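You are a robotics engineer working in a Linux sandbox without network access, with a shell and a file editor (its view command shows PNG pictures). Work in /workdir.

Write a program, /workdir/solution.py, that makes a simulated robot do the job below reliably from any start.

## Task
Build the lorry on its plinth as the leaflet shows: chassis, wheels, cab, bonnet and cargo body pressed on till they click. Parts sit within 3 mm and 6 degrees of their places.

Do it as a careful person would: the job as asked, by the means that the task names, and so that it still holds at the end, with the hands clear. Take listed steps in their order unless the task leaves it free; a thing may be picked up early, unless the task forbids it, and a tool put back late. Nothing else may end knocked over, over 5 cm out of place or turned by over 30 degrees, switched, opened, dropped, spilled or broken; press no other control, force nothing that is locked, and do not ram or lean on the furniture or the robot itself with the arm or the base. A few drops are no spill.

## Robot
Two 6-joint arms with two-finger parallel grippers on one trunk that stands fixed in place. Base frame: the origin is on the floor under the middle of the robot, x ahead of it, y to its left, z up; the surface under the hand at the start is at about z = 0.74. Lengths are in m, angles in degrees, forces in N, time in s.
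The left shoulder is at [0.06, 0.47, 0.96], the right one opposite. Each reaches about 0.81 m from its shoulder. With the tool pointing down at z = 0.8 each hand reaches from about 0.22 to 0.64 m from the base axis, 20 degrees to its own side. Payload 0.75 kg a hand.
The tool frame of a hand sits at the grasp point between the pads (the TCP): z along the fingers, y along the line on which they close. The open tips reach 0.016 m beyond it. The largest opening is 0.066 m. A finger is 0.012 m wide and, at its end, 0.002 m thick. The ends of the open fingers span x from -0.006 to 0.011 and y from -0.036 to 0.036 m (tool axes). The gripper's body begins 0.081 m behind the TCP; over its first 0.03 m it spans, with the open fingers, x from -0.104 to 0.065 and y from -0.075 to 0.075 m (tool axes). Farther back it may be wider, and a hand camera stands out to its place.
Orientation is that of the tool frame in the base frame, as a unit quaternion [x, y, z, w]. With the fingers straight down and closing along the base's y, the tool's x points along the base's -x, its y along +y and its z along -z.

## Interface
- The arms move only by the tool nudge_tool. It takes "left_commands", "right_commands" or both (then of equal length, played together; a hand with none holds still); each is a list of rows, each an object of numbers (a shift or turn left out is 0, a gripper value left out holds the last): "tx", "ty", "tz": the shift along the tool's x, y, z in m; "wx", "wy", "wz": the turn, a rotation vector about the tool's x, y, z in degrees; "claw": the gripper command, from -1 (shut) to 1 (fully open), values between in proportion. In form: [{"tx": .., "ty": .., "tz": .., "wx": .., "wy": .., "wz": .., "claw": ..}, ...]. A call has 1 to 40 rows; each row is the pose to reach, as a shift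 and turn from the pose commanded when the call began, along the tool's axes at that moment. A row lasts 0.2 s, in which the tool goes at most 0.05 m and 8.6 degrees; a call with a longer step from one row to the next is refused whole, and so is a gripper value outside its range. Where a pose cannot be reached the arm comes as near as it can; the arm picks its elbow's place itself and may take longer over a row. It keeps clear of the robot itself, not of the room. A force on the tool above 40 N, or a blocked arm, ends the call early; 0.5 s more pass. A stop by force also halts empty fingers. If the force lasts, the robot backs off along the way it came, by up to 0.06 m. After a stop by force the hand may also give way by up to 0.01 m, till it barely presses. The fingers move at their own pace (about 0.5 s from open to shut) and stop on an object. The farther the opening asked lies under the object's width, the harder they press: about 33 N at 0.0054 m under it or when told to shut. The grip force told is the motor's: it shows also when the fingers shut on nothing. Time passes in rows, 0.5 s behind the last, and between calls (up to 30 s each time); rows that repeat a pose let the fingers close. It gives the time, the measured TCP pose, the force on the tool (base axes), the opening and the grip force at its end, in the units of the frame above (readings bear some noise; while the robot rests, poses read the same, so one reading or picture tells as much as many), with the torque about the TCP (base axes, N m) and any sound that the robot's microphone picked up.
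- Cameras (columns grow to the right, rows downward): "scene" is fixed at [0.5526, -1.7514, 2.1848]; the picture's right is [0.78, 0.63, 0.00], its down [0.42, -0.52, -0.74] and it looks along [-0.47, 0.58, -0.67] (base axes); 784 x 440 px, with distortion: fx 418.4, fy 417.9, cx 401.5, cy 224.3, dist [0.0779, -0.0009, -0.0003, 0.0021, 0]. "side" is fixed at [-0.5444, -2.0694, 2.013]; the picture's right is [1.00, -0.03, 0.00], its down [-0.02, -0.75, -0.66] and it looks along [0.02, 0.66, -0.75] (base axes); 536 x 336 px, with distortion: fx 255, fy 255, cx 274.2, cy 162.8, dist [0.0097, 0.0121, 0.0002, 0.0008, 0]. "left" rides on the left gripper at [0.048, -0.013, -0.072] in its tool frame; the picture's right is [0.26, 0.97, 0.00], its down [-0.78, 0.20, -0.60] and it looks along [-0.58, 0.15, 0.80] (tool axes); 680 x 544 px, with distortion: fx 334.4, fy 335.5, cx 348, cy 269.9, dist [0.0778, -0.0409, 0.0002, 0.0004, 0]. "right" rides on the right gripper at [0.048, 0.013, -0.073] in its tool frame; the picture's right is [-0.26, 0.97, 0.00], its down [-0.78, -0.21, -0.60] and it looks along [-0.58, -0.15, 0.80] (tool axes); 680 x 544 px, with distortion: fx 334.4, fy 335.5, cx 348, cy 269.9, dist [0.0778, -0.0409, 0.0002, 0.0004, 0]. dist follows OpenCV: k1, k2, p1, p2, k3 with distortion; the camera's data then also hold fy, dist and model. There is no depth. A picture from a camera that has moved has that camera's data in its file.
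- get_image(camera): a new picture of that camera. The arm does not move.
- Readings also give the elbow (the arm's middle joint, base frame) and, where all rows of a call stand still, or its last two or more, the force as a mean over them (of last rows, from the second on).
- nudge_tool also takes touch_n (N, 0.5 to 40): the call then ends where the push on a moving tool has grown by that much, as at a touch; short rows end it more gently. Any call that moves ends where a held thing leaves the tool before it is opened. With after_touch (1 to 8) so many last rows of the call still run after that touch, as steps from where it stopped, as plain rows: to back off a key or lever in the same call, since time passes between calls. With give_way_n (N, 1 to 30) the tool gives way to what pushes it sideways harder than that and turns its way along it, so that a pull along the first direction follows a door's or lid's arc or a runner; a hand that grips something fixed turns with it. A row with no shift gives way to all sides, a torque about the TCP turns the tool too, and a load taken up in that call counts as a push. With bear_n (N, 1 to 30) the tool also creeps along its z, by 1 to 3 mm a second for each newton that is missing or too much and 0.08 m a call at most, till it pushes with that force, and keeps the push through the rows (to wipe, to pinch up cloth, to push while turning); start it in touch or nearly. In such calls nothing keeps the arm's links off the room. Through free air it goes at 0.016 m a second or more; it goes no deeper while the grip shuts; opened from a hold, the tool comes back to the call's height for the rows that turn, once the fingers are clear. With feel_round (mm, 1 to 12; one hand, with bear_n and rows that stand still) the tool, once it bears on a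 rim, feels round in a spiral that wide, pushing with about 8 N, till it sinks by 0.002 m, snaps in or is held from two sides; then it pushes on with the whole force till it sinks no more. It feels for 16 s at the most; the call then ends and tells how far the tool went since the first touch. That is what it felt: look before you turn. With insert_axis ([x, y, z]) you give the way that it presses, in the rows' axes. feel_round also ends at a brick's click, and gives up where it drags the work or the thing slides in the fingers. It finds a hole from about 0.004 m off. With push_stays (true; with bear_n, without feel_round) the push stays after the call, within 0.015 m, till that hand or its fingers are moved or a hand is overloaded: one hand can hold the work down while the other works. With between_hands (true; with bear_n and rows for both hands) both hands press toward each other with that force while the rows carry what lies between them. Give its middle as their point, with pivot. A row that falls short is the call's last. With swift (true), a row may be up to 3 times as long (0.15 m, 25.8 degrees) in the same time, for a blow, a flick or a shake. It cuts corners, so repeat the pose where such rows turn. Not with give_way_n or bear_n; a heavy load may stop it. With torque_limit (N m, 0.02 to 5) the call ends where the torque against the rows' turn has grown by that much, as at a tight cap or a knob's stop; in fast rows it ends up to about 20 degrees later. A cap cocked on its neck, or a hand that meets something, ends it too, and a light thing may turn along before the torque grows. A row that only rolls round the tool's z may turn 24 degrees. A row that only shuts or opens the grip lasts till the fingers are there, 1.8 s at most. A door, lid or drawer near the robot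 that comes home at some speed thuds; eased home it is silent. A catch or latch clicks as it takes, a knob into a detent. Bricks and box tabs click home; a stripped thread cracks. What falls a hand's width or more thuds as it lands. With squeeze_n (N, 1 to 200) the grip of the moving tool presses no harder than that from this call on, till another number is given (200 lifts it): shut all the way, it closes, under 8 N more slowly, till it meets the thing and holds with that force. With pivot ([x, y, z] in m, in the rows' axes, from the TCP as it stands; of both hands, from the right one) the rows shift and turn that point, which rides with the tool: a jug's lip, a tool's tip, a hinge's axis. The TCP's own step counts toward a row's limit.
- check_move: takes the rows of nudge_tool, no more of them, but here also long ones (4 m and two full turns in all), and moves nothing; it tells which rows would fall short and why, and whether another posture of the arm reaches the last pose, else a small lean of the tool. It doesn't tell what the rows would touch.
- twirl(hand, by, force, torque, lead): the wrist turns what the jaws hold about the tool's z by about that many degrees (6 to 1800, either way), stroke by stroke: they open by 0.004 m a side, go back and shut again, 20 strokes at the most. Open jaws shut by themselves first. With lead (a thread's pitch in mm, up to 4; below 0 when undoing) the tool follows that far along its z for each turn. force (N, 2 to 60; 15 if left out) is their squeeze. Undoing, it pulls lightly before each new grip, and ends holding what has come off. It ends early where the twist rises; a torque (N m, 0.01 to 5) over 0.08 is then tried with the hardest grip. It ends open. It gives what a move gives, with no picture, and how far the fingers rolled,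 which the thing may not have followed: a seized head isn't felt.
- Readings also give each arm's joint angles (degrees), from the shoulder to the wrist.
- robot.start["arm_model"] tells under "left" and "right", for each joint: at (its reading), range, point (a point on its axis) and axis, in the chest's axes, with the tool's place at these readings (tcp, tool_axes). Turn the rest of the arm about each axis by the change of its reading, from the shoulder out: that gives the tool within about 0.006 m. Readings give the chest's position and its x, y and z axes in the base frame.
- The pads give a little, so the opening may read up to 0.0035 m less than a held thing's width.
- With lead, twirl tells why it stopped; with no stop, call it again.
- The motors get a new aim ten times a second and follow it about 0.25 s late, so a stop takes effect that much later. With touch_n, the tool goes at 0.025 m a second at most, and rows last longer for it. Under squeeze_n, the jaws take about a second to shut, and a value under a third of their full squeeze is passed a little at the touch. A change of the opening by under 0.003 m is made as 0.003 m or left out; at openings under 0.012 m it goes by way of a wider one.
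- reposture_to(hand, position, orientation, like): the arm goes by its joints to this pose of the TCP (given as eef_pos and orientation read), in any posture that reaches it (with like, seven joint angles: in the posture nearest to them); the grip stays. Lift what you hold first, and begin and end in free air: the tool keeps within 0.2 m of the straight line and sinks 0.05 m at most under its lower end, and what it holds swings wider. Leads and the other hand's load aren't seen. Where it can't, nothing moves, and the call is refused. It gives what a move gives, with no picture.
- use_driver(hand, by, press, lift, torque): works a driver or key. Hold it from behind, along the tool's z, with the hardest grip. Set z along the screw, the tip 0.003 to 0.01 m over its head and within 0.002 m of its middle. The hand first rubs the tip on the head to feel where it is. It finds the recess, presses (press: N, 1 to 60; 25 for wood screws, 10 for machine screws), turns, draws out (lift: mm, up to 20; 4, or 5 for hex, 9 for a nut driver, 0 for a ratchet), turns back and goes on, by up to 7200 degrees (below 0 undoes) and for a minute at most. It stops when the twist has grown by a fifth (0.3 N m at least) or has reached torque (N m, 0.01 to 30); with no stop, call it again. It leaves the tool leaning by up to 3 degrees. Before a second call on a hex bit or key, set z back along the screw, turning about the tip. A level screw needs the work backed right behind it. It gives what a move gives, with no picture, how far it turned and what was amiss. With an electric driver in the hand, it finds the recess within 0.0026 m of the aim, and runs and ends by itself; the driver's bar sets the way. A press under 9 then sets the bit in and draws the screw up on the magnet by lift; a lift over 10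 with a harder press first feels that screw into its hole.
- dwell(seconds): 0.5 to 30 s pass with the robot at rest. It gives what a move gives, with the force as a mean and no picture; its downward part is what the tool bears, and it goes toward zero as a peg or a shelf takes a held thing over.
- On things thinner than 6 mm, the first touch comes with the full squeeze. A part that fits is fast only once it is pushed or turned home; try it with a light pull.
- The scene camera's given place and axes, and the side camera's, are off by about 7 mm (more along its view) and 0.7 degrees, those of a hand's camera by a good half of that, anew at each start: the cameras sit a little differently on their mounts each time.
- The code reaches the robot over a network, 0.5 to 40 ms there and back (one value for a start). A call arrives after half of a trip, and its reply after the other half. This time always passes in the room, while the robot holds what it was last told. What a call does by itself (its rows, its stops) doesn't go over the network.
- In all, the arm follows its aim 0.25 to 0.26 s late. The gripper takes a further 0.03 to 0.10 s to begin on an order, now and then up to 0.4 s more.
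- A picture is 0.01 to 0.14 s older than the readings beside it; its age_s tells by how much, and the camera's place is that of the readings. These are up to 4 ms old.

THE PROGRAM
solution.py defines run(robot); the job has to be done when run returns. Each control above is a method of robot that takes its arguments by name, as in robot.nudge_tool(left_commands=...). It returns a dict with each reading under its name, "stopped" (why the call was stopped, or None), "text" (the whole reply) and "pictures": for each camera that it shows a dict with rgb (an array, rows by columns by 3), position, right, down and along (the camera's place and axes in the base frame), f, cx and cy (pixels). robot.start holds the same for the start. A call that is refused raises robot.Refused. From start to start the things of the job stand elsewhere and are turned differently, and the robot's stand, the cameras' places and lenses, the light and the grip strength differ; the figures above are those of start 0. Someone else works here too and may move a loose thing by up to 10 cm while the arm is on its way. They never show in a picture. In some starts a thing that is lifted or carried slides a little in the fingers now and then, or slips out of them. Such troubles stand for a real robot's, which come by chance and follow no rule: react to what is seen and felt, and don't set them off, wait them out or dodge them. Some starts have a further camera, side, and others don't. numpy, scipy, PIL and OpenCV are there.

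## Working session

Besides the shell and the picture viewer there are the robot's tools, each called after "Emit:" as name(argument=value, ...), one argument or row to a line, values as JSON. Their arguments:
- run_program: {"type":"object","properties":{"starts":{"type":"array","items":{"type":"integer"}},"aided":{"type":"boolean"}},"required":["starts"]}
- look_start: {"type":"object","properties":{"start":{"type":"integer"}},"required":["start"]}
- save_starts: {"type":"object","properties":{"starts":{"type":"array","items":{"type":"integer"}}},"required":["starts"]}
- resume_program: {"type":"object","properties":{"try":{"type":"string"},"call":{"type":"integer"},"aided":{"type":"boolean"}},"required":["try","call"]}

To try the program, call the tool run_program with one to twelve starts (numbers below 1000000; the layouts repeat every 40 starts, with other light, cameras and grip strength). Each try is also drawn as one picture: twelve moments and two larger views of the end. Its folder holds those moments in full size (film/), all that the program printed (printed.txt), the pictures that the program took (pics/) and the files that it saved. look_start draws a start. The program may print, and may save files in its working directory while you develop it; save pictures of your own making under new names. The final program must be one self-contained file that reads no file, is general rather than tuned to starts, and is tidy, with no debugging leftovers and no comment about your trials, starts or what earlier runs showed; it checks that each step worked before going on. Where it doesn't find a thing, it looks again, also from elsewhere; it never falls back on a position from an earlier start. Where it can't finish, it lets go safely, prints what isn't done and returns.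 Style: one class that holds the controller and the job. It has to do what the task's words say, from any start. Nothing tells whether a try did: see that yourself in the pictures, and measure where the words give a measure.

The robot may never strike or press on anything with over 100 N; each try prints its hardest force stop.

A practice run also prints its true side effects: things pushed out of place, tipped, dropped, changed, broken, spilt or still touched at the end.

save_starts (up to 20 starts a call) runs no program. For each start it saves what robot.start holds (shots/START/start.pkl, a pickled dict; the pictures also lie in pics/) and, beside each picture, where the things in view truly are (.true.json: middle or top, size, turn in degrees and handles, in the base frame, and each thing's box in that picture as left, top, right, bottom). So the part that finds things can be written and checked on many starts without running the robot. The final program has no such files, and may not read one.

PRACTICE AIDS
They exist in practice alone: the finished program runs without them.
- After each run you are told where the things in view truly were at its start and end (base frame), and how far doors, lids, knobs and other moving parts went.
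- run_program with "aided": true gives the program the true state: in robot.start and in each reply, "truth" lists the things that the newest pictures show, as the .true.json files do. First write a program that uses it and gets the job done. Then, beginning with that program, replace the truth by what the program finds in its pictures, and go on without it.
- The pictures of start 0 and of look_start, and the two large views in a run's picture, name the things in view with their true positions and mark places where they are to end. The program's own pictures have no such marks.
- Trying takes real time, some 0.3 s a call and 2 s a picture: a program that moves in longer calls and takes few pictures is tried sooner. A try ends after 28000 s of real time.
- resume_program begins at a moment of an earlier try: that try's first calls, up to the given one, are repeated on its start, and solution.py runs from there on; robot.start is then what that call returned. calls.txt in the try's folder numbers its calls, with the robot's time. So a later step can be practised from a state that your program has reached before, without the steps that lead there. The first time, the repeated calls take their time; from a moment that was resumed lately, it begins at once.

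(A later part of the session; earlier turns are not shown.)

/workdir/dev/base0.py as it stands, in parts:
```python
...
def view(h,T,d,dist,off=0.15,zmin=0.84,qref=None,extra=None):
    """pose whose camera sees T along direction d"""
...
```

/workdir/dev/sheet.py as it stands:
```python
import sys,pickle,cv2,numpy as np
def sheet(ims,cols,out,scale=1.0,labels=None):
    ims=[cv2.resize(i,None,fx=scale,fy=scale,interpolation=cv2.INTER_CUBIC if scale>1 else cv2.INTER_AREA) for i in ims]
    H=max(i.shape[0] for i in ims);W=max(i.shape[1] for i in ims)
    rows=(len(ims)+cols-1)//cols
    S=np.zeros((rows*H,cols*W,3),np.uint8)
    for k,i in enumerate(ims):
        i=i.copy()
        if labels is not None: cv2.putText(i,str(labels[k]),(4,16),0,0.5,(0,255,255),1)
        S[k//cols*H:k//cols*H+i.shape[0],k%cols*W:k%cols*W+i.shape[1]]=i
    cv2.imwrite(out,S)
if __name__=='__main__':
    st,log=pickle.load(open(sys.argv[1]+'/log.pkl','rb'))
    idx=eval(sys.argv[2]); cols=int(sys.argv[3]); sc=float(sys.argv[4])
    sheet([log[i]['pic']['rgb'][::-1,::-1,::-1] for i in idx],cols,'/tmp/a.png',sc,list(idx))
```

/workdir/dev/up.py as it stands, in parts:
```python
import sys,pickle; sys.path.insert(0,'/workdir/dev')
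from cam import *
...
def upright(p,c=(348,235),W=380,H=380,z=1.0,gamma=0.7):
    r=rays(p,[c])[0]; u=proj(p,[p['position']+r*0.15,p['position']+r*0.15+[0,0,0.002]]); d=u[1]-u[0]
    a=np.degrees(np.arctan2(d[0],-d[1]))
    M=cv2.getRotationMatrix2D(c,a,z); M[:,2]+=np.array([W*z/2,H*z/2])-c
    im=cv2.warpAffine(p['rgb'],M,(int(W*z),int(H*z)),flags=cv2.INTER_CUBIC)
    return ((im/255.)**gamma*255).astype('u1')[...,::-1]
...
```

View /tmp/a.png

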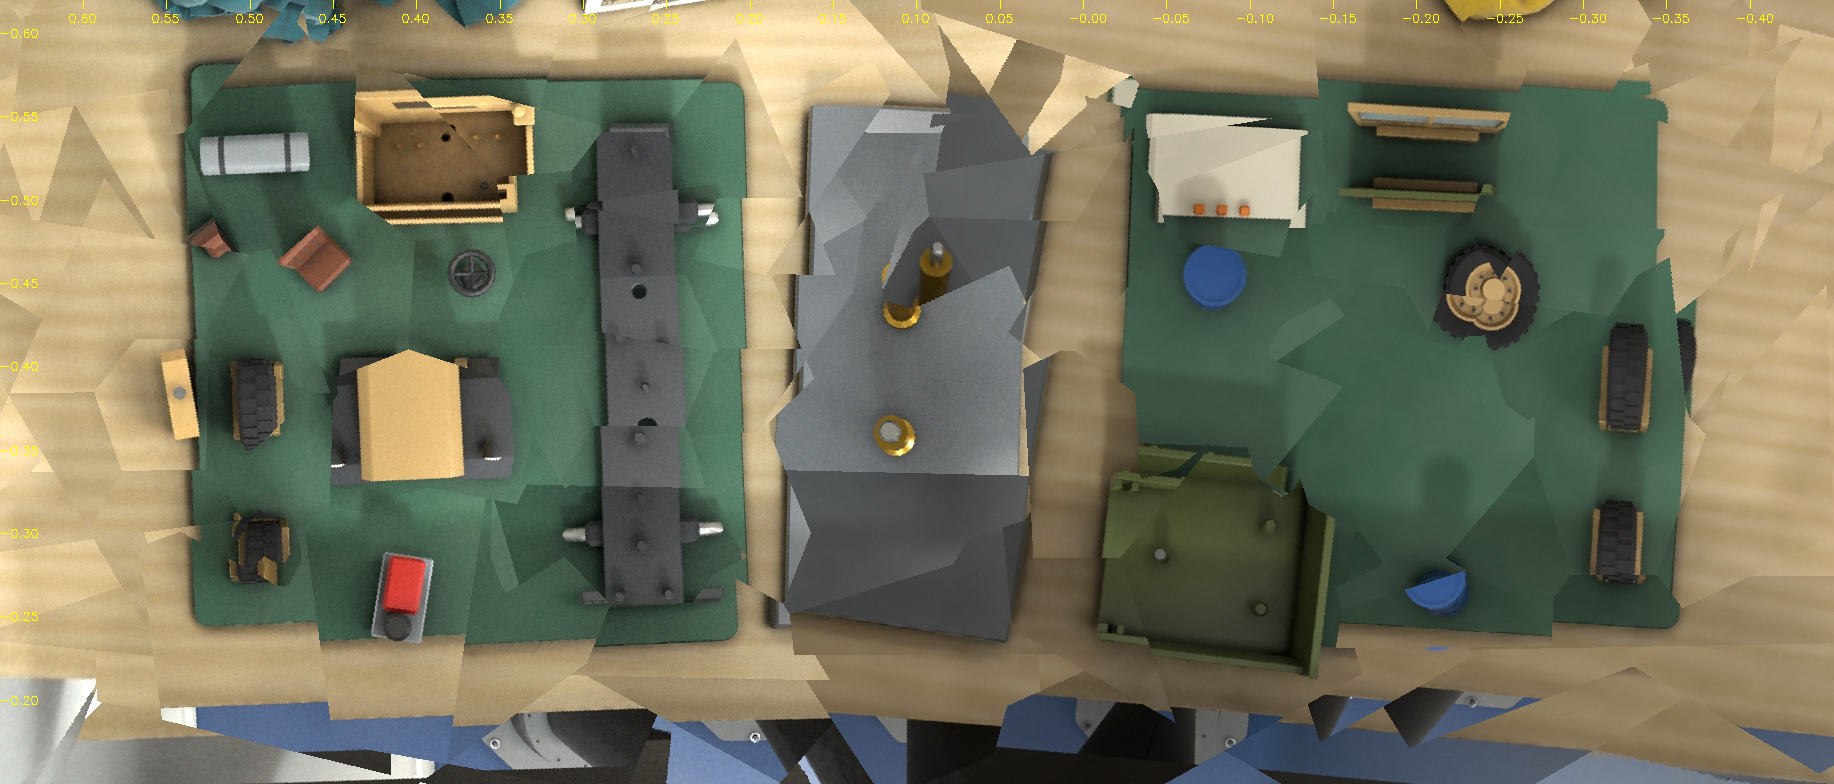

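View /tmp/b.png

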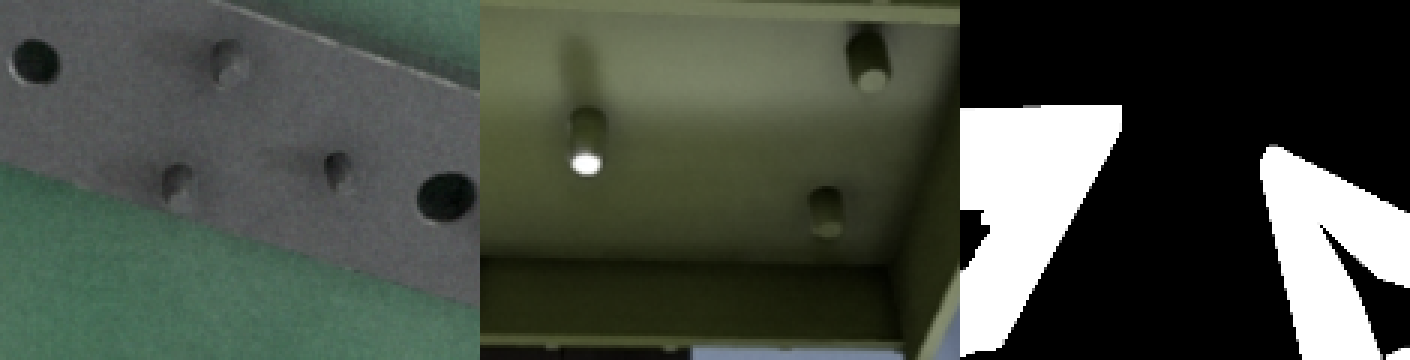

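```bash
mkdir -p /workdir/src; cd /workdir; cat > src/a_geo.py <<'EOF'
from types import SimpleNamespace as Record

import cv2
import numpy as np
from scipy.spatial.transform import Rotation

X, Y, Z = np.eye(3)


# ---------------------------------------------------------------- poses (4 x 4, metres)

def unit(v):
    return v / np.maximum(np.linalg.norm(v, axis=-1, keepdims=True), 1e-12)


def turn(axis, degrees):
    return cv2.Rodrigues(unit(np.asarray(axis, float)) * np.radians(degrees))[0]


def pose(position=(0, 0, 0), rotation=np.eye(3)):
    T = np.eye(4)
    T[:3, :3], T[:3, 3] = rotation, position
    return T


def inverse(T):
    return pose(-T[:3, :3].T @ T[:3, 3], T[:3, :3].T)


def apply(T, points):
    return np.asarray(points) @ T[:3, :3].T + T[:3, 3]


def step(v):
    """The pose of a shift and a rotation vector."""
    return pose(v[:3], cv2.Rodrigues(np.array(v[3:6], float))[0])


def gap(A, B):
    """The shift and rotation vector that lead from A to B, in A's axes."""
    T = inverse(A) @ B
    return np.r_[T[:3, 3], Rotation.from_matrix(T[:3, :3]).as_rotvec()]


def adjoint(T):
    """Carries a small motion given in T's own axes into the axes that T is given in."""
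    R, p = T[:3, :3], T[:3, 3]
    return np.block([[R, np.cross(p, R.T).T], [np.zeros((3, 3)), R]])


# ---------------------------------------------------------------- shapes: unions of convex solids (millimetres)

def ring(axis, outline, level):
    return np.insert(np.asarray(outline, float), 'xyz'.index(axis), level, axis=1)


def prism(axis, outline, low, high, paint):
    return ring(axis, outline, low), ring(axis, outline, high), paint


def box(x, y, z, paint):
    return prism('z', [(x[0], y[0]), (x[1], y[0]), (x[1], y[1]), (x[0], y[1])], z[0], z[1], paint)


def rod(axis, at, radius, low, high, paint, tip=None):
    """A cylinder or, with a tip radius, a cone."""
    angles = np.arange(20) * np.pi / 10
    circle = np.c_[np.cos(angles), np.sin(angles)] * 1.006
    return ring(axis, at + circle * radius, low), ring(axis, at + circle * (tip or radius), high), paint


def mirrored(solids, axis='y'):
    flip = 1 - 2 * np.eye(3)['xyz'.index(axis)]
    return solids + [(a * flip, b * flip, paint) for a, b, paint in solids]


def shape(solids, spacing=0.001):
    """Face planes for ray casting and points along all edges."""
    planes, corners, rows = [], [], []
    for index, (a, b, _) in enumerate(solids):
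        a, b, n = a / 1000, b / 1000, len(a)
        a2, b2 = np.roll(a, -1, 0), np.roll(b, -1, 0)
        normals = unit(np.vstack([np.cross(b2 - a, b - a2), np.cross(a, a2).sum(0), np.cross(b, b2).sum(0)]))
        corners.append(np.vstack([a, b]))
        middles = np.vstack([(a + a2 + b + b2) / 4, a.mean(0), b.mean(0)])
        normals *= np.sign(((middles - corners[-1].mean(0)) * normals).sum(1))[:, None]
        planes.append(np.c_[normals, (normals * middles).sum(1)][np.arange(22) % (n + 2)])
        for i in range(n):
            for p, q, other in ((a[i], a2[i], n), (b[i], b2[i], n + 1), (a[i], b[i], (i - 1) % n)):
                length = np.linalg.norm(q - p)
                count = max(1, round(length / spacing))
                along = (np.arange(count)[:, None] + 0.5) / count
                facts = np.r_[unit(q - p), normals[i], normals[other], index, length / count]
                rows.append(np.c_[p + along * (q - p), np.tile(facts, (count, 1))])
    rows, every = np.vstack(rows), np.vstack(corners)
    return Record(planes=np.array(planes), corners=corners, paints=np.array([PAINTS.index(s[2]) for s in solids]),
                  lows=np.array([c.min(0) for c in corners]), highs=np.array([c.max(0) for c in corners]),
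                  low=every.min(0), high=every.max(0), points=rows[:, :3], tangents=rows[:, 3:6],
                  faces=rows[:, 6:12].reshape(-1, 2, 3), solid=rows[:, 12].astype(int), lengths=rows[:, 13],
                  lottery=np.arange(len(rows)) * 0.6180339887 % 1)


def cast(items, origin, rays):
    """First hit of each ray among (shape, pose) items: distance, item, paint and normal."""
    n = len(rays)
    hit = Record(t=np.full(n, 9.0), item=np.full(n, -1), paint=np.full(n, -1), normal=np.zeros((n, 3)))
    for index, (form, T) in enumerate(items):
        o, d = (origin - T[:3, 3]) @ T[:3, :3], rays @ T[:3, :3]
        slope = 1 / np.where(np.abs(d) < 1e-9, 1e-9, d)
        t0, t1 = (form.low - o) * slope, (form.high - o) * slope
        enter = np.minimum(t0, t1).max(1)
        some = np.flatnonzero((np.maximum(t0, t1).min(1) > np.maximum(enter, 0)) & (enter < hit.t))
        if not len(some):
            continue
        enter, leave = 0, 9
        for k in range(3):
            t0, t1 = (np.outer(slope[some, k], side[:, k] - o[k]) for side in (form.lows, form.highs))
            enter, leave = np.maximum(enter, np.minimum(t0, t1)), np.minimum(leave, np.maximum(t0, t1))
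        ray, solid = np.nonzero(leave > enter)
        ray, pairs = some[ray], np.arange(len(ray))
        rate = (form.planes[solid, :, :3] @ d[ray, :, None])[..., 0]
        reach = (form.planes[..., 3] - form.planes[..., :3] @ o)[solid] / np.where(rate == 0, 1e-12, rate)
        entries = np.where(rate < 0, reach, -9)
        face = entries.argmax(1)
        t = entries[pairs, face]
        good = np.flatnonzero((t > 0) & (t < np.where(rate < 0, 9, reach).min(1)) & (t < hit.t[ray]))
        good = good[np.argsort(-t[good])]
        ray, solid = ray[good], solid[good]
        hit.t[ray], hit.item[ray], hit.paint[ray] = t[good], index, form.paints[solid]
        hit.normal[ray] = form.planes[solid, face[good], :3] @ T[:3, :3].T
    return hit
EOF
cat > dev/models.py <<'EOF'
import json,os
V={}
if os.path.exists('/workdir/dev/params.json'): V=json.load(open('/workdir/dev/params.json'))
USED={}
def P(part):
    def v(name,d):
        k=part+'.'+name; USED[k]=d; return V.get(k,d)
    return v
COL=dict(mat=(62,108,80),wood=(200,170,120),slate=(118,122,128),brass=(150,115,25),steel=(170,170,165),black=(70,70,74),hole=(22,24,22),tan=(215,175,110),floor=(110,80,45),
  glass=(110,140,150),pane=(70,75,80),red=(200,50,42),grey=(140,145,150),leather=(135,72,52),olive=(85,98,48),blue=(45,80,150),cream=(210,200,175),amber=(215,115,45),stand=(160,120,65),tyre=(62,62,66),finger=(45,43,42),white=(235,235,225),grille=(50,55,52))
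PAINTS=list(COL)
def peg(at,r,z0,z1,paint,ch=1.5,dr=0.8): return [rod('z',at,r,z0,z1-ch,paint),rod('z',at,r,z1-ch,z1,paint,tip=r-dr)]
def pm(a): return (-a,a)
def rounded(hx,hy,r):
    return [(sx*(hx-r)+r*np.cos(a),sy*(hy-r)+r*np.sin(a)) for k,(sx,sy) in enumerate(((1,1),(-1,1),(-1,-1),(1,-1))) for a in (k+np.arange(4)/3)*np.pi/2]
def chamfered(a,b,c,d=None):
    d=d or c
    return [(a[0],b[0]),(a[1],b[0]),(a[1],b[1]-d),(a[1]-c,b[1]),(a[0]+c,b[1]),(a[0],b[1]-d)]
def table(): return [box((-0,900),(-600,700),(-20,0),'wood')]
def mat(side):
    v=P('mat'+side); s=1 if side=='L' else -1
    S=[prism('z',rounded(v('hx',165),v('hy',165),v('r',10)),0,8,'mat')]
    for k,x in enumerate((v('c0',-113 if s>0 else -110),v('c1',-23 if s>0 else -10))):
        y=v('cy',134*s); w=P('cradle')
        S+=[box((x-w('hx',22),x+w('hx',22)),(y+q*w('in',10),y+q*w('out',14)),(8,w('h',23)),'stand') for q in(1,-1)]
    if s<0:
        w=P('holder')
        for x in (v('h0',100),v('h1',142)):
            y=v('hy0',-20)
            S+=[box((x+q*w('in',2.5),x+q*w('out',7)),(y-w('hy',28),y+w('hy',28)),(8,w('h',18)),'stand') for q in(1,-1)]
    return S
def plinth():
    v=P('plinth'); h=v('h',12); S=[box(pm(155),pm(72),(0,h),'slate')]
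    for x,r in ((v('x0',-40),v('r0',4.5)),(v('x1',36),v('r1',3.2))):
        S+=[rod('z',(x,0),v('rf',11),h,v('hf',15),'brass',tip=v('rf2',9)),rod('z',(x,0),v('r',7.5),v('hf',15),v('top',48),'brass')]+peg((x,0),r,v('top',48),57,'steel',2,1)
    return S
def chassis():
    v=P('chassis'); top=v('top',24); w=v('w',20)
    S=[box((v('x0',-138),144),pm(w),(v('bot',14),top),'black'),box((-144,v('bx',-138)),pm(v('bw',44)),(v('bz0',14),v('bz1',24)),'black')]
    for x in (v('a0',-98),v('a1',84)):
        z=v('az',7)
        S+=[box((x-v('ab',7),x+v('ab',7)),pm(v('aw',29)),(0,v('ah',14)),'black')]
        S+=mirrored([rod('y',(x,z),v('ar',4),v('aw',29),v('ae',42),'steel'),rod('y',(x,z),v('ar',4),v('ae',42),44,'steel',tip=v('at',3))])
    for x,r in ((v('h0',-40),v('hr0',5)),(v('h1',36),v('hr1',3.6))): S+=[rod('z',(x,0),r,top,top+0.02,'hole')]
    return S
def cab():
    v=P('cab'); hd=v('dash',42); hb=v('back',73)
    S=[box(pm(30),pm(46),(0,v('floor',8)-0.1),'tan'),box((v('d1',-20),v('b0',26)),pm(v('si',41)),(1,v('floor',8)),'floor'),box((-30,v('d1',-20)),pm(46),(0.1,hd),'tan'),box((v('b0',26),30),pm(46),(0.1,hb),'tan'),
       box((v('s0',-27.5),v('s1',-22.5)),pm(v('sw',43)),(hd,hd+0.02),'floor'),box((v('b0',26)-0.02,30.02),pm(v('ww',21)),(v('w0',52),v('w1',65)),'pane')]
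    S+=mirrored([box((-29,29),(v('si',41),v('so',45)),(0.1,v('door',36)),'tan'),box((v('p0',19),29.99),(v('p1',36),45.99),(0.1,hb-0.01),'tan')]+peg((v('px',24),v('py',41)),v('pr',3),hb,79,'tan'))
    return S
def bonnet():
    v=P('bonnet'); w=v('w',22); x0,x1=v('x0',-31),v('x1',35); zr=v('zr',44)
    S=[prism('x',chamfered(pm(w),(zr-0.5,50),v('c',6),50-zr),x0,x1,'tan')]
    fz=v('fz',20); f0,f1=v('f0',-25),v('f1',22); t=2.5; W=v('W',52)
    S+=mirrored([box((x0,x1),(v('wi',16),w),(v('z0',0),zr-0.5),'tan'),prism('y',[(f0,fz),(f1,fz),(f1,fz-t),(f0,fz-t)],w,W,'black'),
      prism('y',[(f0,fz),(-35,v('fa',13)),(-34,v('fa',13)-t),(f0,fz-t)],w,W,'black'),prism('y',[(f1,fz),(v('fx',35),v('fb',4)),(v('fx',35)-2,v('fb',4)-t),(f1,fz-t)],w,W,'black'),
      rod('x',(v('ly',37),v('lz',27)),v('lr',5),v('lx',-22),v('lx',-22)+7,'black',tip=3),rod('x',(v('ly',37),v('lz',27)),v('lr2',4.5),v('lx',-22)-0.3,v('lx',-22),'white')])
    return S
def wheel():
    v=P('wheel'); w=v('w',9); R=v('R',26); c=v('c',3); r2=v('r2',23)
    return [rod('z',(0,0),R,-w+c,w-c,'tyre'),rod('z',(0,0),R,w-c,w,'tyre',tip=r2),rod('z',(0,0),R,c-w,-w,'tyre',tip=r2),rod('z',(0,0),v('rim',15),w,w+v('rz',0.3),'tan'),rod('z',(0,0),v('hub',5.5),w,w+v('hz',2),'tan'),rod('z',(0,0),v('hr',4.5),-w-0.02,-w,'hole')]
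def radiator():
    v=P('radiator'); h=v('h',42)
    return [prism('x',chamfered(pm(22),(0,h),v('c',7),v('d',6)),-v('t',6),v('t',6),'tan'),box(pm(v('t',6)+0.02),pm(v('gw',17)),(v('g0',5),v('g1',34)),'grille'),rod('z',(0,0),v('cr',3),h,44,'steel')]
def engine():
    v=P('engine'); h=v('h',26)
    return [box(pm(22),pm(13),(v('z0',9),h),'grey'),box(pm(v('bx',21)),pm(v('by',12)),(0,v('z0',9)),'grey'),box((v('r0',-19),v('r1',7)),pm(v('rw',8)),(h,v('rh',32)),'red'),rod('z',(v('ax',15),0),v('ar',6.5),h,35,'black')]
def seat():
    v=P('seat'); z0=v('z0',9); z1=v('z1',17); x0=v('x0',5)
    return [box(pm(v('bx',11)),pm(v('by',12)),(0,z0),'black'),prism('y',chamfered((-12,12),(z0,z1),v('c',2)),-13,13,'leather'),prism('y',chamfered((x0,12),(z1-2,44),v('c2',2)),-v('w',13),v('w',13),'leather')]
def steering():
    v=P('steering'); S=[rod('z',(0,0),v('rb',7),0,v('hb',3),'black'),rod('z',(0,0),v('r',4.5),v('hb',3),v('hc',36),'black')]
    R0,R1,z=v('R0',8.5),v('R1',11.5),v('z',36)
    for k in range(16):
        a,b=np.radians([k*22.5,k*22.5+22.5]); S.append(prism('z',[(r*np.cos(t),r*np.sin(t)) for r,t in((R0,a),(R1,a),(R1,b),(R0,b))],z,v('z1',39),'black'))
    return S
def tank():
    v=P('tank'); z0=v('z0',9); c=v('c',4.5); z1=v('z1',30.5); w=v('w',10)
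    o=lambda e:[(-w+c,z0-e),(w-c,z0-e),(w+e,z0+c),(w+e,z1-c),(w-c,z1+e),(-w+c,z1+e),(-w-e,z1-c),(-w-e,z0+c)]
    return [box(pm(v('bx',8)),pm(v('by',19)),(0,z0+1),'black'),prism('y',o(0),-28,28,'grey')]+mirrored([prism('y',o(0.2),v('s0',15),v('s1',18),'black')])
def roof():
    v=P('roof'); a,b,c,y=v('a',8),v('b',11),v('c',13),v('y',40)
    return [prism('x',[(-46,0),(46,0),(46,a),(y,b),(v('y2',15),c),(-v('y2',15),c),(-y,b),(-46,a)],-29,29,'cream')]+[box((v('l0',-27),v('l1',-22)),(k*v('ld',12)-v('lw',2.3),k*v('ld',12)+v('lw',2.3)),(c-1,16),'amber') for k in(-1,0,1)]
def windscreen():
    v=P('windscreen')
    return [box(pm(2),pm(42),(0,38),'tan')]+mirrored([box(pm(2.02),(v('y0',1.5),v('y1',38)),(v('z0',15),v('z1',34)),'glass')])
def tailgate():
    v=P('tailgate')
    return [box(pm(2),pm(46),(0,26),'olive')]+mirrored([box(pm(2.02),(v('y0',28),v('y1',38)),(v('z0',18),v('z1',22)),'red')])
def cargo():
    v=P('cargo'); f=v('floor',14); z0=v('z0',8); h=v('h',40); wo=v('wo',48.5); wi=v('wi',44.5)
    S=[box(pm(60),pm(wo-0.01),(z0,f),'olive'),box((-60,v('fx',-55)),pm(v('fw',49)),(z0,48),'olive'),box(pm(v('bx',50)),pm(v('by',20)),(0,z0),'olive')]
    S+=mirrored([box((-59.99,60),(wi,wo),(z0,h),'olive'),box((v('g0',49),v('g1',52)),(v('gy',40),wi),(f,h),'olive'),box((v('g2',57),59.99),(v('gy',40),wi),(f,h),'olive')]+peg((v('dx',-37),v('dy',21)),v('dr',3.5),f,v('dh',22),'olive'))
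    return S+peg((v('sx',17),0),v('sr',3.5),f,v('sh',25),'steel')
def drum():
    v=P('drum'); return [rod('z',(0,0),v('r',13.7),0,v('h',42),'blue')]
MAKE=dict(table=table,matL=lambda:mat('L'),matR=lambda:mat('R'),plinth=plinth,chassis=chassis,cab=cab,bonnet=bonnet,wheel=wheel,radiator=radiator,engine=engine,seat=seat,steering=steering,tank=tank,roof=roof,windscreen=windscreen,tailgate=tailgate,cargo=cargo,drum=drum)
EOF
cat > src/c_see.py <<'EOF'


# ---------------------------------------------------------------- pictures

def tones(rgb):
    """Log brightness and two log colour ratios."""
    return np.log(np.asarray(rgb, np.float32) + 8) @ np.float32([[1 / 3, 1, -0.5], [1 / 3, -1, -0.5], [1 / 3, 0, 1]])


def develop(picture):
    """A picture freed of lens distortion, with its gradients and tones."""
    K = np.array([[picture['f'], 0, picture['cx']], [0, picture['fy'], picture['cy']], [0, 0, 1.0]])
    size = picture['rgb'].shape[1::-1]
    maps = cv2.initUndistortRectifyMap(K, np.array(picture['dist'], float), None, K, size, cv2.CV_32FC1)
    rgb = cv2.remap(picture['rgb'].astype(np.float32), *maps, cv2.INTER_CUBIC, borderMode=cv2.BORDER_REPLICATE)
    rgb = cv2.GaussianBlur(np.maximum(rgb, 0), (0, 0), 0.6)
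    opponent = rgb @ np.float32([[1 / 3, 1.2, -0.5], [1 / 3, -1.2, -0.5], [1 / 3, 0, 1]])
    inside = (maps[0] > 3) & (maps[0] < size[0] - 4) & (maps[1] > 3) & (maps[1] < size[1] - 4)
    return Record(rgb=rgb, tones=tones(rgb), focal=K.diagonal()[:2], centre=K[:2, 2], size=size, usable=inside,
                  dx=cv2.Sobel(opponent, -1, 1, 0, scale=1 / 8), dy=cv2.Sobel(opponent, -1, 0, 1, scale=1 / 8),
                  cast=np.zeros(3, np.float32))


def pixels(view, points):
    """Where points given in the camera's axes show."""
    return points[..., :2] / np.maximum(points[..., 2:], 1e-4) * view.focal + view.centre


def sight(view, uv):
    return unit(np.concatenate([(uv - view.centre) / view.focal, np.ones(uv.shape[:-1] + (1,))], -1))


def usable(view, uv):
    u, v = np.clip(np.rint(uv[..., 0]), 0, view.size[0] - 1), np.clip(np.rint(uv[..., 1]), 0, view.size[1] - 1)
    return view.usable[v.astype(int), u.astype(int)]


def sample(image, uv):
    grid = uv.reshape(len(uv), -1, 2).astype(np.float32)
    return cv2.remap(image, grid, None, cv2.INTER_LINEAR, borderMode=cv2.BORDER_REPLICATE).reshape(uv.shape[:-1] + (-1,))


def outline(view, items, chosen, pitch=4.0):
    """Points on the visible edges of the chosen items, all posed in the camera's axes, and the paints beside them."""
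    found = []
    for index in chosen:
        form, T = items[index]
        eye = form.points + T[:3, 3] @ T[:3, :3]
        facing = (form.faces @ eye[..., None])[..., 0] < 0
        sharp = (form.faces[:, 0] * form.faces[:, 1]).sum(1) < 0.88
        k = np.flatnonzero((facing[:, 0] != facing[:, 1]) | facing[:, 0] & sharp)
        points = apply(T, form.points[k])
        uv = pixels(view, points)
        along = pixels(view, points + form.tangents[k] @ T[:3, :3].T * form.lengths[k, None]) - uv
        keep = (points[:, 2] > 0.02) & usable(view, uv) & (form.lottery[k] * pitch < np.linalg.norm(along, axis=1))
        found.append((np.full(keep.sum(), index), k[keep], points[keep], uv[keep], unit(along[keep, ::-1] * [1, -1])))
    item, k, points, uv, normal = map(np.concatenate, zip(*found))
    hit = cast(items, np.zeros(3), sight(view, np.concatenate([uv, uv - 1.4 * normal, uv + 1.4 * normal])))
    t, paint, facet = hit.t.reshape(3, -1), hit.paint.reshape(3, -1)[1:], hit.normal.reshape(3, -1, 3)[1:]
    distance = np.linalg.norm(points, axis=1)
    differs = (paint[0] != paint[1]) | ((facet[0] * facet[1]).sum(1) < 0.85) | (np.abs(t[1] - t[2]) > 0.008)
    own = hit.item.reshape(3, -1)[1:] == item
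    keep = (t[0] > distance - 0.0004) & differs & own.any(0) & (t[1:].min(0) > distance - 0.006)
    return Record(item=item[keep], index=k[keep], points=points[keep], uv=uv[keep], normal=normal[keep],
                  paint=paint.T[keep], own=own.T[keep])


def likeness(view, seen, paint):
    """How well tones seen fit a paint, from 0 to 1; paint -1 stands for anything."""
    error = (seen - view.cast - TONES[paint]) / SPREADS[paint]
    return np.where(paint < 0, 0.5, (1 + (error * error).sum(-1) / 6) ** -3)


def edge_candidates(view, edges, reach):
    """For each edge point the best few picture edges along its normal: their offsets and merits."""
    offsets = np.arange(-reach - 1, reach + 1.1)
    normal, tangent = edges.normal[:, None], edges.normal[:, None, ::-1] * [1, -1]
    line = edges.uv[:, None] + offsets[:, None] * normal
    dx, dy = (sum(sample(g, line + s * tangent) for s in (-1.3, 0, 1.3)) / 3 for g in (view.dx, view.dy))
    across = np.linalg.norm(dx * normal[..., :1] + dy * normal[..., 1:], axis=2)
    along = np.linalg.norm(dx * tangent[..., :1] + dy * tangent[..., 1:], axis=2)
    before, here, after = across[:, :-2], across[:, 1:-1], across[:, 2:]
    where = offsets[1:-1] + 0.5 * (before - after) / np.minimum(before - 2 * here + after, -1e-6)
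    line = line[:, 1:-1]
    merit = (here > before) * (here >= after) * usable(view, line) * here ** 2 / (here ** 2 + 5 + 12 * along[:, 1:-1] ** 2)
    for side in (0, 1):
        seen = sample(view.tones, line + (4 * side - 2) * normal)
        merit = merit * (0.15 + 0.85 * likeness(view, seen, edges.paint[:, side, None]))
    best = np.argsort(-merit, axis=1)[:, :2 + reach // 4]
    return np.clip(np.take_along_axis(where, best, 1), -99, 99), np.take_along_axis(merit, best, 1)


def edge_rates(view, edges):
    """How far each edge point moves along its normal, in pixels, for a small motion in the camera's axes."""
    n, p = edges.normal * view.focal, edges.points
    pull = np.c_[n, -(n * p[:, :2]).sum(1) / p[:, 2]] / p[:, 2:]
    return np.c_[pull, np.cross(p, pull)]


def assign(offsets, merits, expected, blur):
    """Soft choice among the candidates: the offset to aim at and the trust in it."""
    weights = merits * np.exp(-0.5 * ((offsets - expected[:, None]) / np.reshape(blur, (-1, 1))) ** 2)
    total = weights.sum(1)
    return (weights * offsets).sum(1) / (total + 1e-12), total / (total + 0.08)
EOF
cat > dev/eng.py <<'EOF'
import pickle,sys
sys.path.insert(0,'/workdir/dev')
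for f in ('src/a_geo.py','dev/models.py','src/c_see.py'): exec(compile(open('/workdir/'+f).read(),f,'exec'))
from sheet import sheet
TONES=tones([COL[p] for p in PAINTS]); SPREADS=np.tile([0.45,0.10,0.13],(len(PAINTS),1))
for p in ('steel','white','brass'): SPREADS[PAINTS.index(p)]=[0.9,0.15,0.4]
def campose(p):
    R=np.array([p['right'],p['down'],p['along']],float).T; u,_,v=np.linalg.svd(R); return pose(p['position'],u@v)
def flat(x,y,z,yaw): return pose((x,y,z),turn(Z,yaw+90))
def draw(view,items,chosen=None,crop=None,z=2,gamma=0.7,pitch=2.0):
    e=outline(view,items,chosen if chosen is not None else range(len(items)),pitch)
    x0,y0,w,h=crop or (0,0,*view.size)
    im=((np.clip(view.rgb,0,255)/255)**gamma*255).astype('u1')[...,::-1]
    M=np.array([[z,0,-x0*z],[0,z,-y0*z]],float)
    im=cv2.warpAffine(im,M,(int(w*z),int(h*z)),flags=cv2.INTER_CUBIC)
    for u,v in ((e.uv-[x0,y0])*z).round().astype(int):
        if 0<=u<im.shape[1] and 0<=v<im.shape[0]: im[v,u]=(255,0,255)
        if z>=2 and 0<=u<im.shape[1]-1 and 0<=v<im.shape[0]-1: im[v,u+1]=(255,0,255)
    return im
def best_shift(view,e,R=45,st=2):
    n=len(e.uv); k=np.random.default_rng(0).permutation(n)[:400]
    sh=np.stack(np.meshgrid(np.arange(-R,R+1,st),np.arange(-R,R+1,st)),-1).reshape(-1,2)
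    uv=e.uv[k,None]+sh; nn=e.normal[k,None]
    dx,dy=(sample(cv2.GaussianBlur(g,(0,0),2),uv) for g in (view.dx,view.dy))
    a=np.linalg.norm(dx*nn[...,:1]+dy*nn[...,1:],axis=2)**2; b=np.linalg.norm(dx*nn[...,1:]-dy*nn[...,:1],axis=2)**2
    m=a/(a+3+8*b)
    for s in (0,1): m=m*(0.2+0.8*likeness(view,sample(view.tones,uv+(8*s-4)*nn),e.paint[k,s,None]))
    return sh[(m*usable(view,uv)).sum(0).argmax()]
def balance(view,items):
    uv=np.stack(np.meshgrid(np.arange(10,670,12.),np.arange(10,540,12.)),-1).reshape(-1,2); uv=uv[usable(view,uv)]
    h=cast(items,np.zeros(3),sight(view,uv)); k=h.paint==PAINTS.index('mat')
    if k.sum()<50: k=h.paint>=0
    s=sample(view.tones,uv); view.cast=np.median(s[k]-TONES[h.paint[k]],0); return s-view.cast,h
def fitcam(view,world,C,sched=((24,(10,7,5)),(12,(5,3,2)),(6,(2,1.3,1)),(4,(1,.8))),shift=True,skip=(0,)):
    ch=[i for i in range(len(world)) if i not in skip]
    its=lambda:[(f,inverse(C)@T) for f,T in world]
    balance(view,its())
    if shift:
        s=best_shift(view,outline(view,its(),ch,6))/view.focal; C=C@step([0,0,0,s[1],-s[0],0]); balance(view,its())
    for reach,blurs in sched:
        e=outline(view,its(),ch); o,m=edge_candidates(view,e,reach); J=edge_rates(view,e); d=np.zeros(6)
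        for b in blurs:
            for _ in range(4):
                t,w=assign(o,m,J@d,b); w=w/b**2
                d=np.linalg.solve(J.T@(J*w[:,None])+np.diag(1/np.array([.001]*3+[.003]*3)**2),J.T@(w*t))
        C=C@inverse(step(d))
    return C,assign(o,m,J@d,0.8)[1].mean()
EOF
cat > dev/m0.py <<'EOF'
from eng import *
st,log=pickle.load(open('runs/007_start5/log.pkl','rb')); masks=pickle.load(open('dev/masks5.pkl','rb'))
def getview(i):
    l=log[i]; v=develop(l['pic']); p=l['pic']
    K=np.array([[p['f'],0,p['cx']],[0,p['fy'],p['cy']],[0,0,1.]])
    v.usable&=cv2.undistort(masks[l['hand']],K,np.array(p['dist']))==0; return v
def start_world():
    L=flat(0.406,0.369,0.74,-90); Rr=flat(0.406,-0.19,0.74,-88)
    W=[('table',pose((0.2,0,0.74))),('matL',L),('matR',Rr),('plinth',flat(.4,.106,.74,-94)),('chassis',flat(.408,.267,.748,-90)),('cab',flat(.528,.385,.748,-90)),('bonnet',flat(.377,.401,.748,-90)),
    ('engine',flat(.267,.415,.748,78)),('radiator',flat(.383,.549,.74,7)),('seat',flat(.477,.524,.748,-55)),('seat',flat(.467,.461,.748,-47)),('steering',flat(.458,.373,.748,-90)),('tank',flat(.532,.493,.748,-90)),
    ('windscreen',flat(.549,-.204,.748,-88)),('tailgate',flat(.507,-.206,.748,-88)),('roof',flat(.522,-.083,.748,-88)),('drum',flat(.452,-.076,.748,0)),('drum',flat(.266,-.22,.748,0)),('cargo',flat(.284,-.067,.748,-2)),
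    ('wheel',pose((.292,.503,.774),turn(X,-90))),('wheel',pose((.382,.503,.774),turn(X,-90))),('wheel',Rr@pose((-.11,-.134,.034),turn(X,90))),('wheel',Rr@pose((-.01,-.134,.034),turn(X,90))),('wheel',pose((.443,-.243,.757)))]
    return [list(w) for w in W]
def forms(): return {k:shape(f()) for k,f in MAKE.items()}
if __name__=='__main__':
    import time
    W=start_world(); F=forms(); world=[(F[n],T) for n,T in W]; cams=[]; t=time.time()
    for i in range(len(log)):
        v=getview(i); C,s=fitcam(v,world,campose(log[i]['pic'])); cams.append(C)
        print(i,'%.2f'%s,(gap(campose(log[i]['pic']),C)*[1e3,1e3,1e3,57,57,57]).round().astype(int),end=' | ')
    print(time.time()-t); pickle.dump((W,cams),open('dev/state5.pkl','wb'))
    idx=[1,10,29,48,58,74,87,104,118]
    sheet([draw(getview(i),[(f,inverse(cams[i])@T) for f,T in world],crop=(130,40,420,330),z=1.5) for i in idx],3,'/tmp/a.png',1,idx)
EOF
OMP_NUM_THREADS=1 python3 dev/m0.py
```

```text
0 0.22 [ 3 -1  0 -3  1  2] | 1 0.22 [ 4  5 -2 -1 -2  2] | 2 0.22 [-1  8 -9 -2 -2  0] | 3 0.24 [-2  0 -2 -1 -2  1] | 4 0.20 [ 3  2 -2  2 -2 -1] | 5 0.23 [ 0  4  2  3 -2  1] | 6 0.16 [-1  2  1  2  0  2] | 7 0.23 [ 2  0  0 -2  0  2] | 8 0.20 [ 2  3  0 -2 -2  2] | 9 0.28 [ 0 -1  1 -3 -2  1] | 10 0.24 [ 2 -2  2 -2 -3  0] | 11 0.24 [ 5  3  0  2 -3  1] | 12 0.23 [ 4  6  3  3 -1  2] | 13 0.12 [-7  2  0  2  0  2] | 14 0.22 [-3  3 -4  0  2  2] | 15 0.25 [-1 -1  0 -3  0  2] | 16 0.30 [-3 -3  2 -3 -1  1] | 17 0.17 [ 6  3 -5  0 -3  0] | 18 0.24 [ 3  5  0  3 -2  0] | 19 0.17 [-1  3  1  1 -1  2] | 20 0.20 [ 3  0  4 -1  0  3] | 21 0.20 [-2  0  5 -1 -1  3] | 22 0.23 [ 1  0  3 -2 -3  2] | 23 0.27 [-3 -1  0 -3 -2  0] | 24 0.18 [ 0 -2  3  0 -3  1] | 25 0.16 [ 5  4  5  1 -4  1] | 26 0.21 [-2  2  4  1 -1  4] | 27 0.22 [-2  9  1  2  2  2] | 28 0.25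 [-3  0  2 -2 -1  3] | 29 0.26 [-2  2  1 -3 -2  1] | 30 0.22 [ 0  1 -5  1 -3 -1] | 31 0.20 [ 5  1  3  1 -3  0] | 32 0.17 [ 2  1 13 -2 -3  0] | 33 0.21 [-2  5  5  2 -2  2] | 34 0.19 [ 8  3  4  0 -1  2] | 35 0.17 [ 0 -2  4 -1 -2  2] | 36 0.25 [ 2 -3 -2 -1 -3  2] | 37 0.18 [ 5 -1  8 -1 -4  0] | 38 0.14 [ 1 -3  3 -1 -1  1] | 39 0.20 [ 0 -1  4 -1  1  2] | 40 0.19 [ 1  1  3 -1 -2  3] | 41 0.25 [-2 -3  3 -3 -2  2] | 42 0.21 [ 2 -2 -3  0 -4  0] | 43 0.17 [ 3 -2  5 -1 -4 -1] | 44 0.20 [ 3  3  5  2 -3 -1] | 45 0.18 [-1  4  4  2 -1  2] | 46 0.21 [1 7 2 1 2 3] | 47 0.22 [ 0  0  5 -1 -1  3] | 48 0.23 [-1  1  2 -2 -2  2] | 49 0.22 [-2  1  1 -1 -3  1] | 50 0.20 [ 5  0  3 -1 -4 -1] | 51 0.19 [ 2  5  3  3 -2  1] | 52 0.19 [-2  4  3  2 -1  3] | 53 0.15 [-4  7  1  1  2  2] | 54 0.14 [ 0 -1  2  0 -1  2] | 55 0.23 [-2 -3  0 -3 -2  2] | 56 0.18 [ 1  0  0 -2 -3  1] | 57 0.16 [ 1 -2  2 -1 -3  0] | 58 0.18 [ 1  5  2  3 -3  1] | 59 0.21 [-1  3  2  2 -1  2] | 60 0.17 [-2  4  4  0  2  3] | 61 0.18 [0 1 3 0 0 3] | 62 0.14 [1 0 7 0 1 1] | 63 0.16 [-1  0  4 -2 -2  2] | 64 0.11 [ 1 -1  8 -2 -2  0] | 65 0.19 [ 3  5  2  2 -3  1] | 66 0.17 [ 2  4  5  2 -2  2] | 67 0.17 [ 2  1  4 -1  1  2] | 68 0.21 [ 0  4  5 -3 -1  2] | 69 0.24 [-3  4  1 -1 -3  1] | 70 0.19 [ 0 -3  1 -2 -4 -1] | 71 0.18 [ 0  4  1  3 -3  0] | 72 0.16 [-2 -2  1  2  1  2] | 73 0.24 [-1 -6  6 -2  1  1] | 74 0.26 [ 0 -3  5 -1 -3  1] | 75 0.23 [  3 -13   4  -4  -3   0] | 76 0.24 [ 9  0  1 -1 -4 -1] | 77 0.16 [ 2 -4  2  4 -1  0] | 78 0.15 [-5  4  7  3  0  1] | 79 0.17 [-8  1  5  0  1  2] | 80 0.15 [-4  4  2  1  3 -2] | 81 0.12 [-5 -3  4 -2  2 -2] | 82 0.15 [-8 -3  1  1  4 -3] | 83 0.14 [ 0  4 -2  0  3 -2] | 84 0.11 [ 0 -5  9  0  4 -1] | 85 0.15 [-1  0  1 -1  1 -4] | 86 0.12 [-5 -5  4  0  1 -2] | 87 0.12 [ 0 -3 -1  2  1 -2] | 88 0.14 [-3  2 -1  3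  2 -1] | 89 0.16 [-5 -2  3  0  4 -2] | 90 0.26 [-4 -9 -1 -3  4 -3] | 91 0.26 [-4 -6  3 -2  2 -4] | 92 0.19 [-4 -5 -1 -4  4 -3] | 93 0.11 [ 2 -3  3  2  4 -2] | 94 0.12 [-3  3  4  3  2 -3] | 95 0.15 [-6  1  0  2  3 -2] | 96 0.20 [-10  -8  -2   0   5  -2] | 97 0.26 [-5 -9 -3 -2  4 -2] | 98 0.21 [ 1  4 -4  1  0 -4] | 99 0.13 [-1 -1 -3 -1  2 -2] | 100 0.10 [ 4  1  3  3  4 -1] | 101 0.16 [-3  5  1  2  3 -3] | 102 0.29 [-5 -6 -6 -1  4 -3] | 103 0.13 [-4 -9 -3 -2  1 -1] | 104 0.14 [ 3  3 -1  1 -1 -1] | 105 0.15 [-2  9 -5  3  1 -3] | 106 0.23 [-5  0  4  1  4 -4] | 107 0.14 [-6 -3 -5 -1  3 -1] | 108 0.12 [  3  -1 -11  -1   1  -1] | 109 0.07 [ 2  2  2 -1  3 -1] | 110 0.11 [-2  1 -1  0  4 -1] | 111 0.10 [-5 -2 -1  3  3 -2] | 112 0.10 [ 0  3 -4  3  3 -3] | 113 0.09 [ 0  1  0  1 -3 -1] | 114 0.12 [ 0 -1  0  2  2 -2] | 115 0.22 [-3 -1 -5 -2  3 -4] | 116 0.12 [1 1 7 1 5 0] | 117 0.11 [ 1 -2  2  1  4  0] | 118 0.09 [-4  3  3  2  4 -2] | 119 0.08 [-1 -5 -7 -3  5 -1] | 120 0.08 [ 0 -1 -1  1  2 -1] | 121 0.07 [-4  2 -1 -1  3  0] | 122 0.10 [-3  0  1 -4  4 -1] | 74.00835609436035
```

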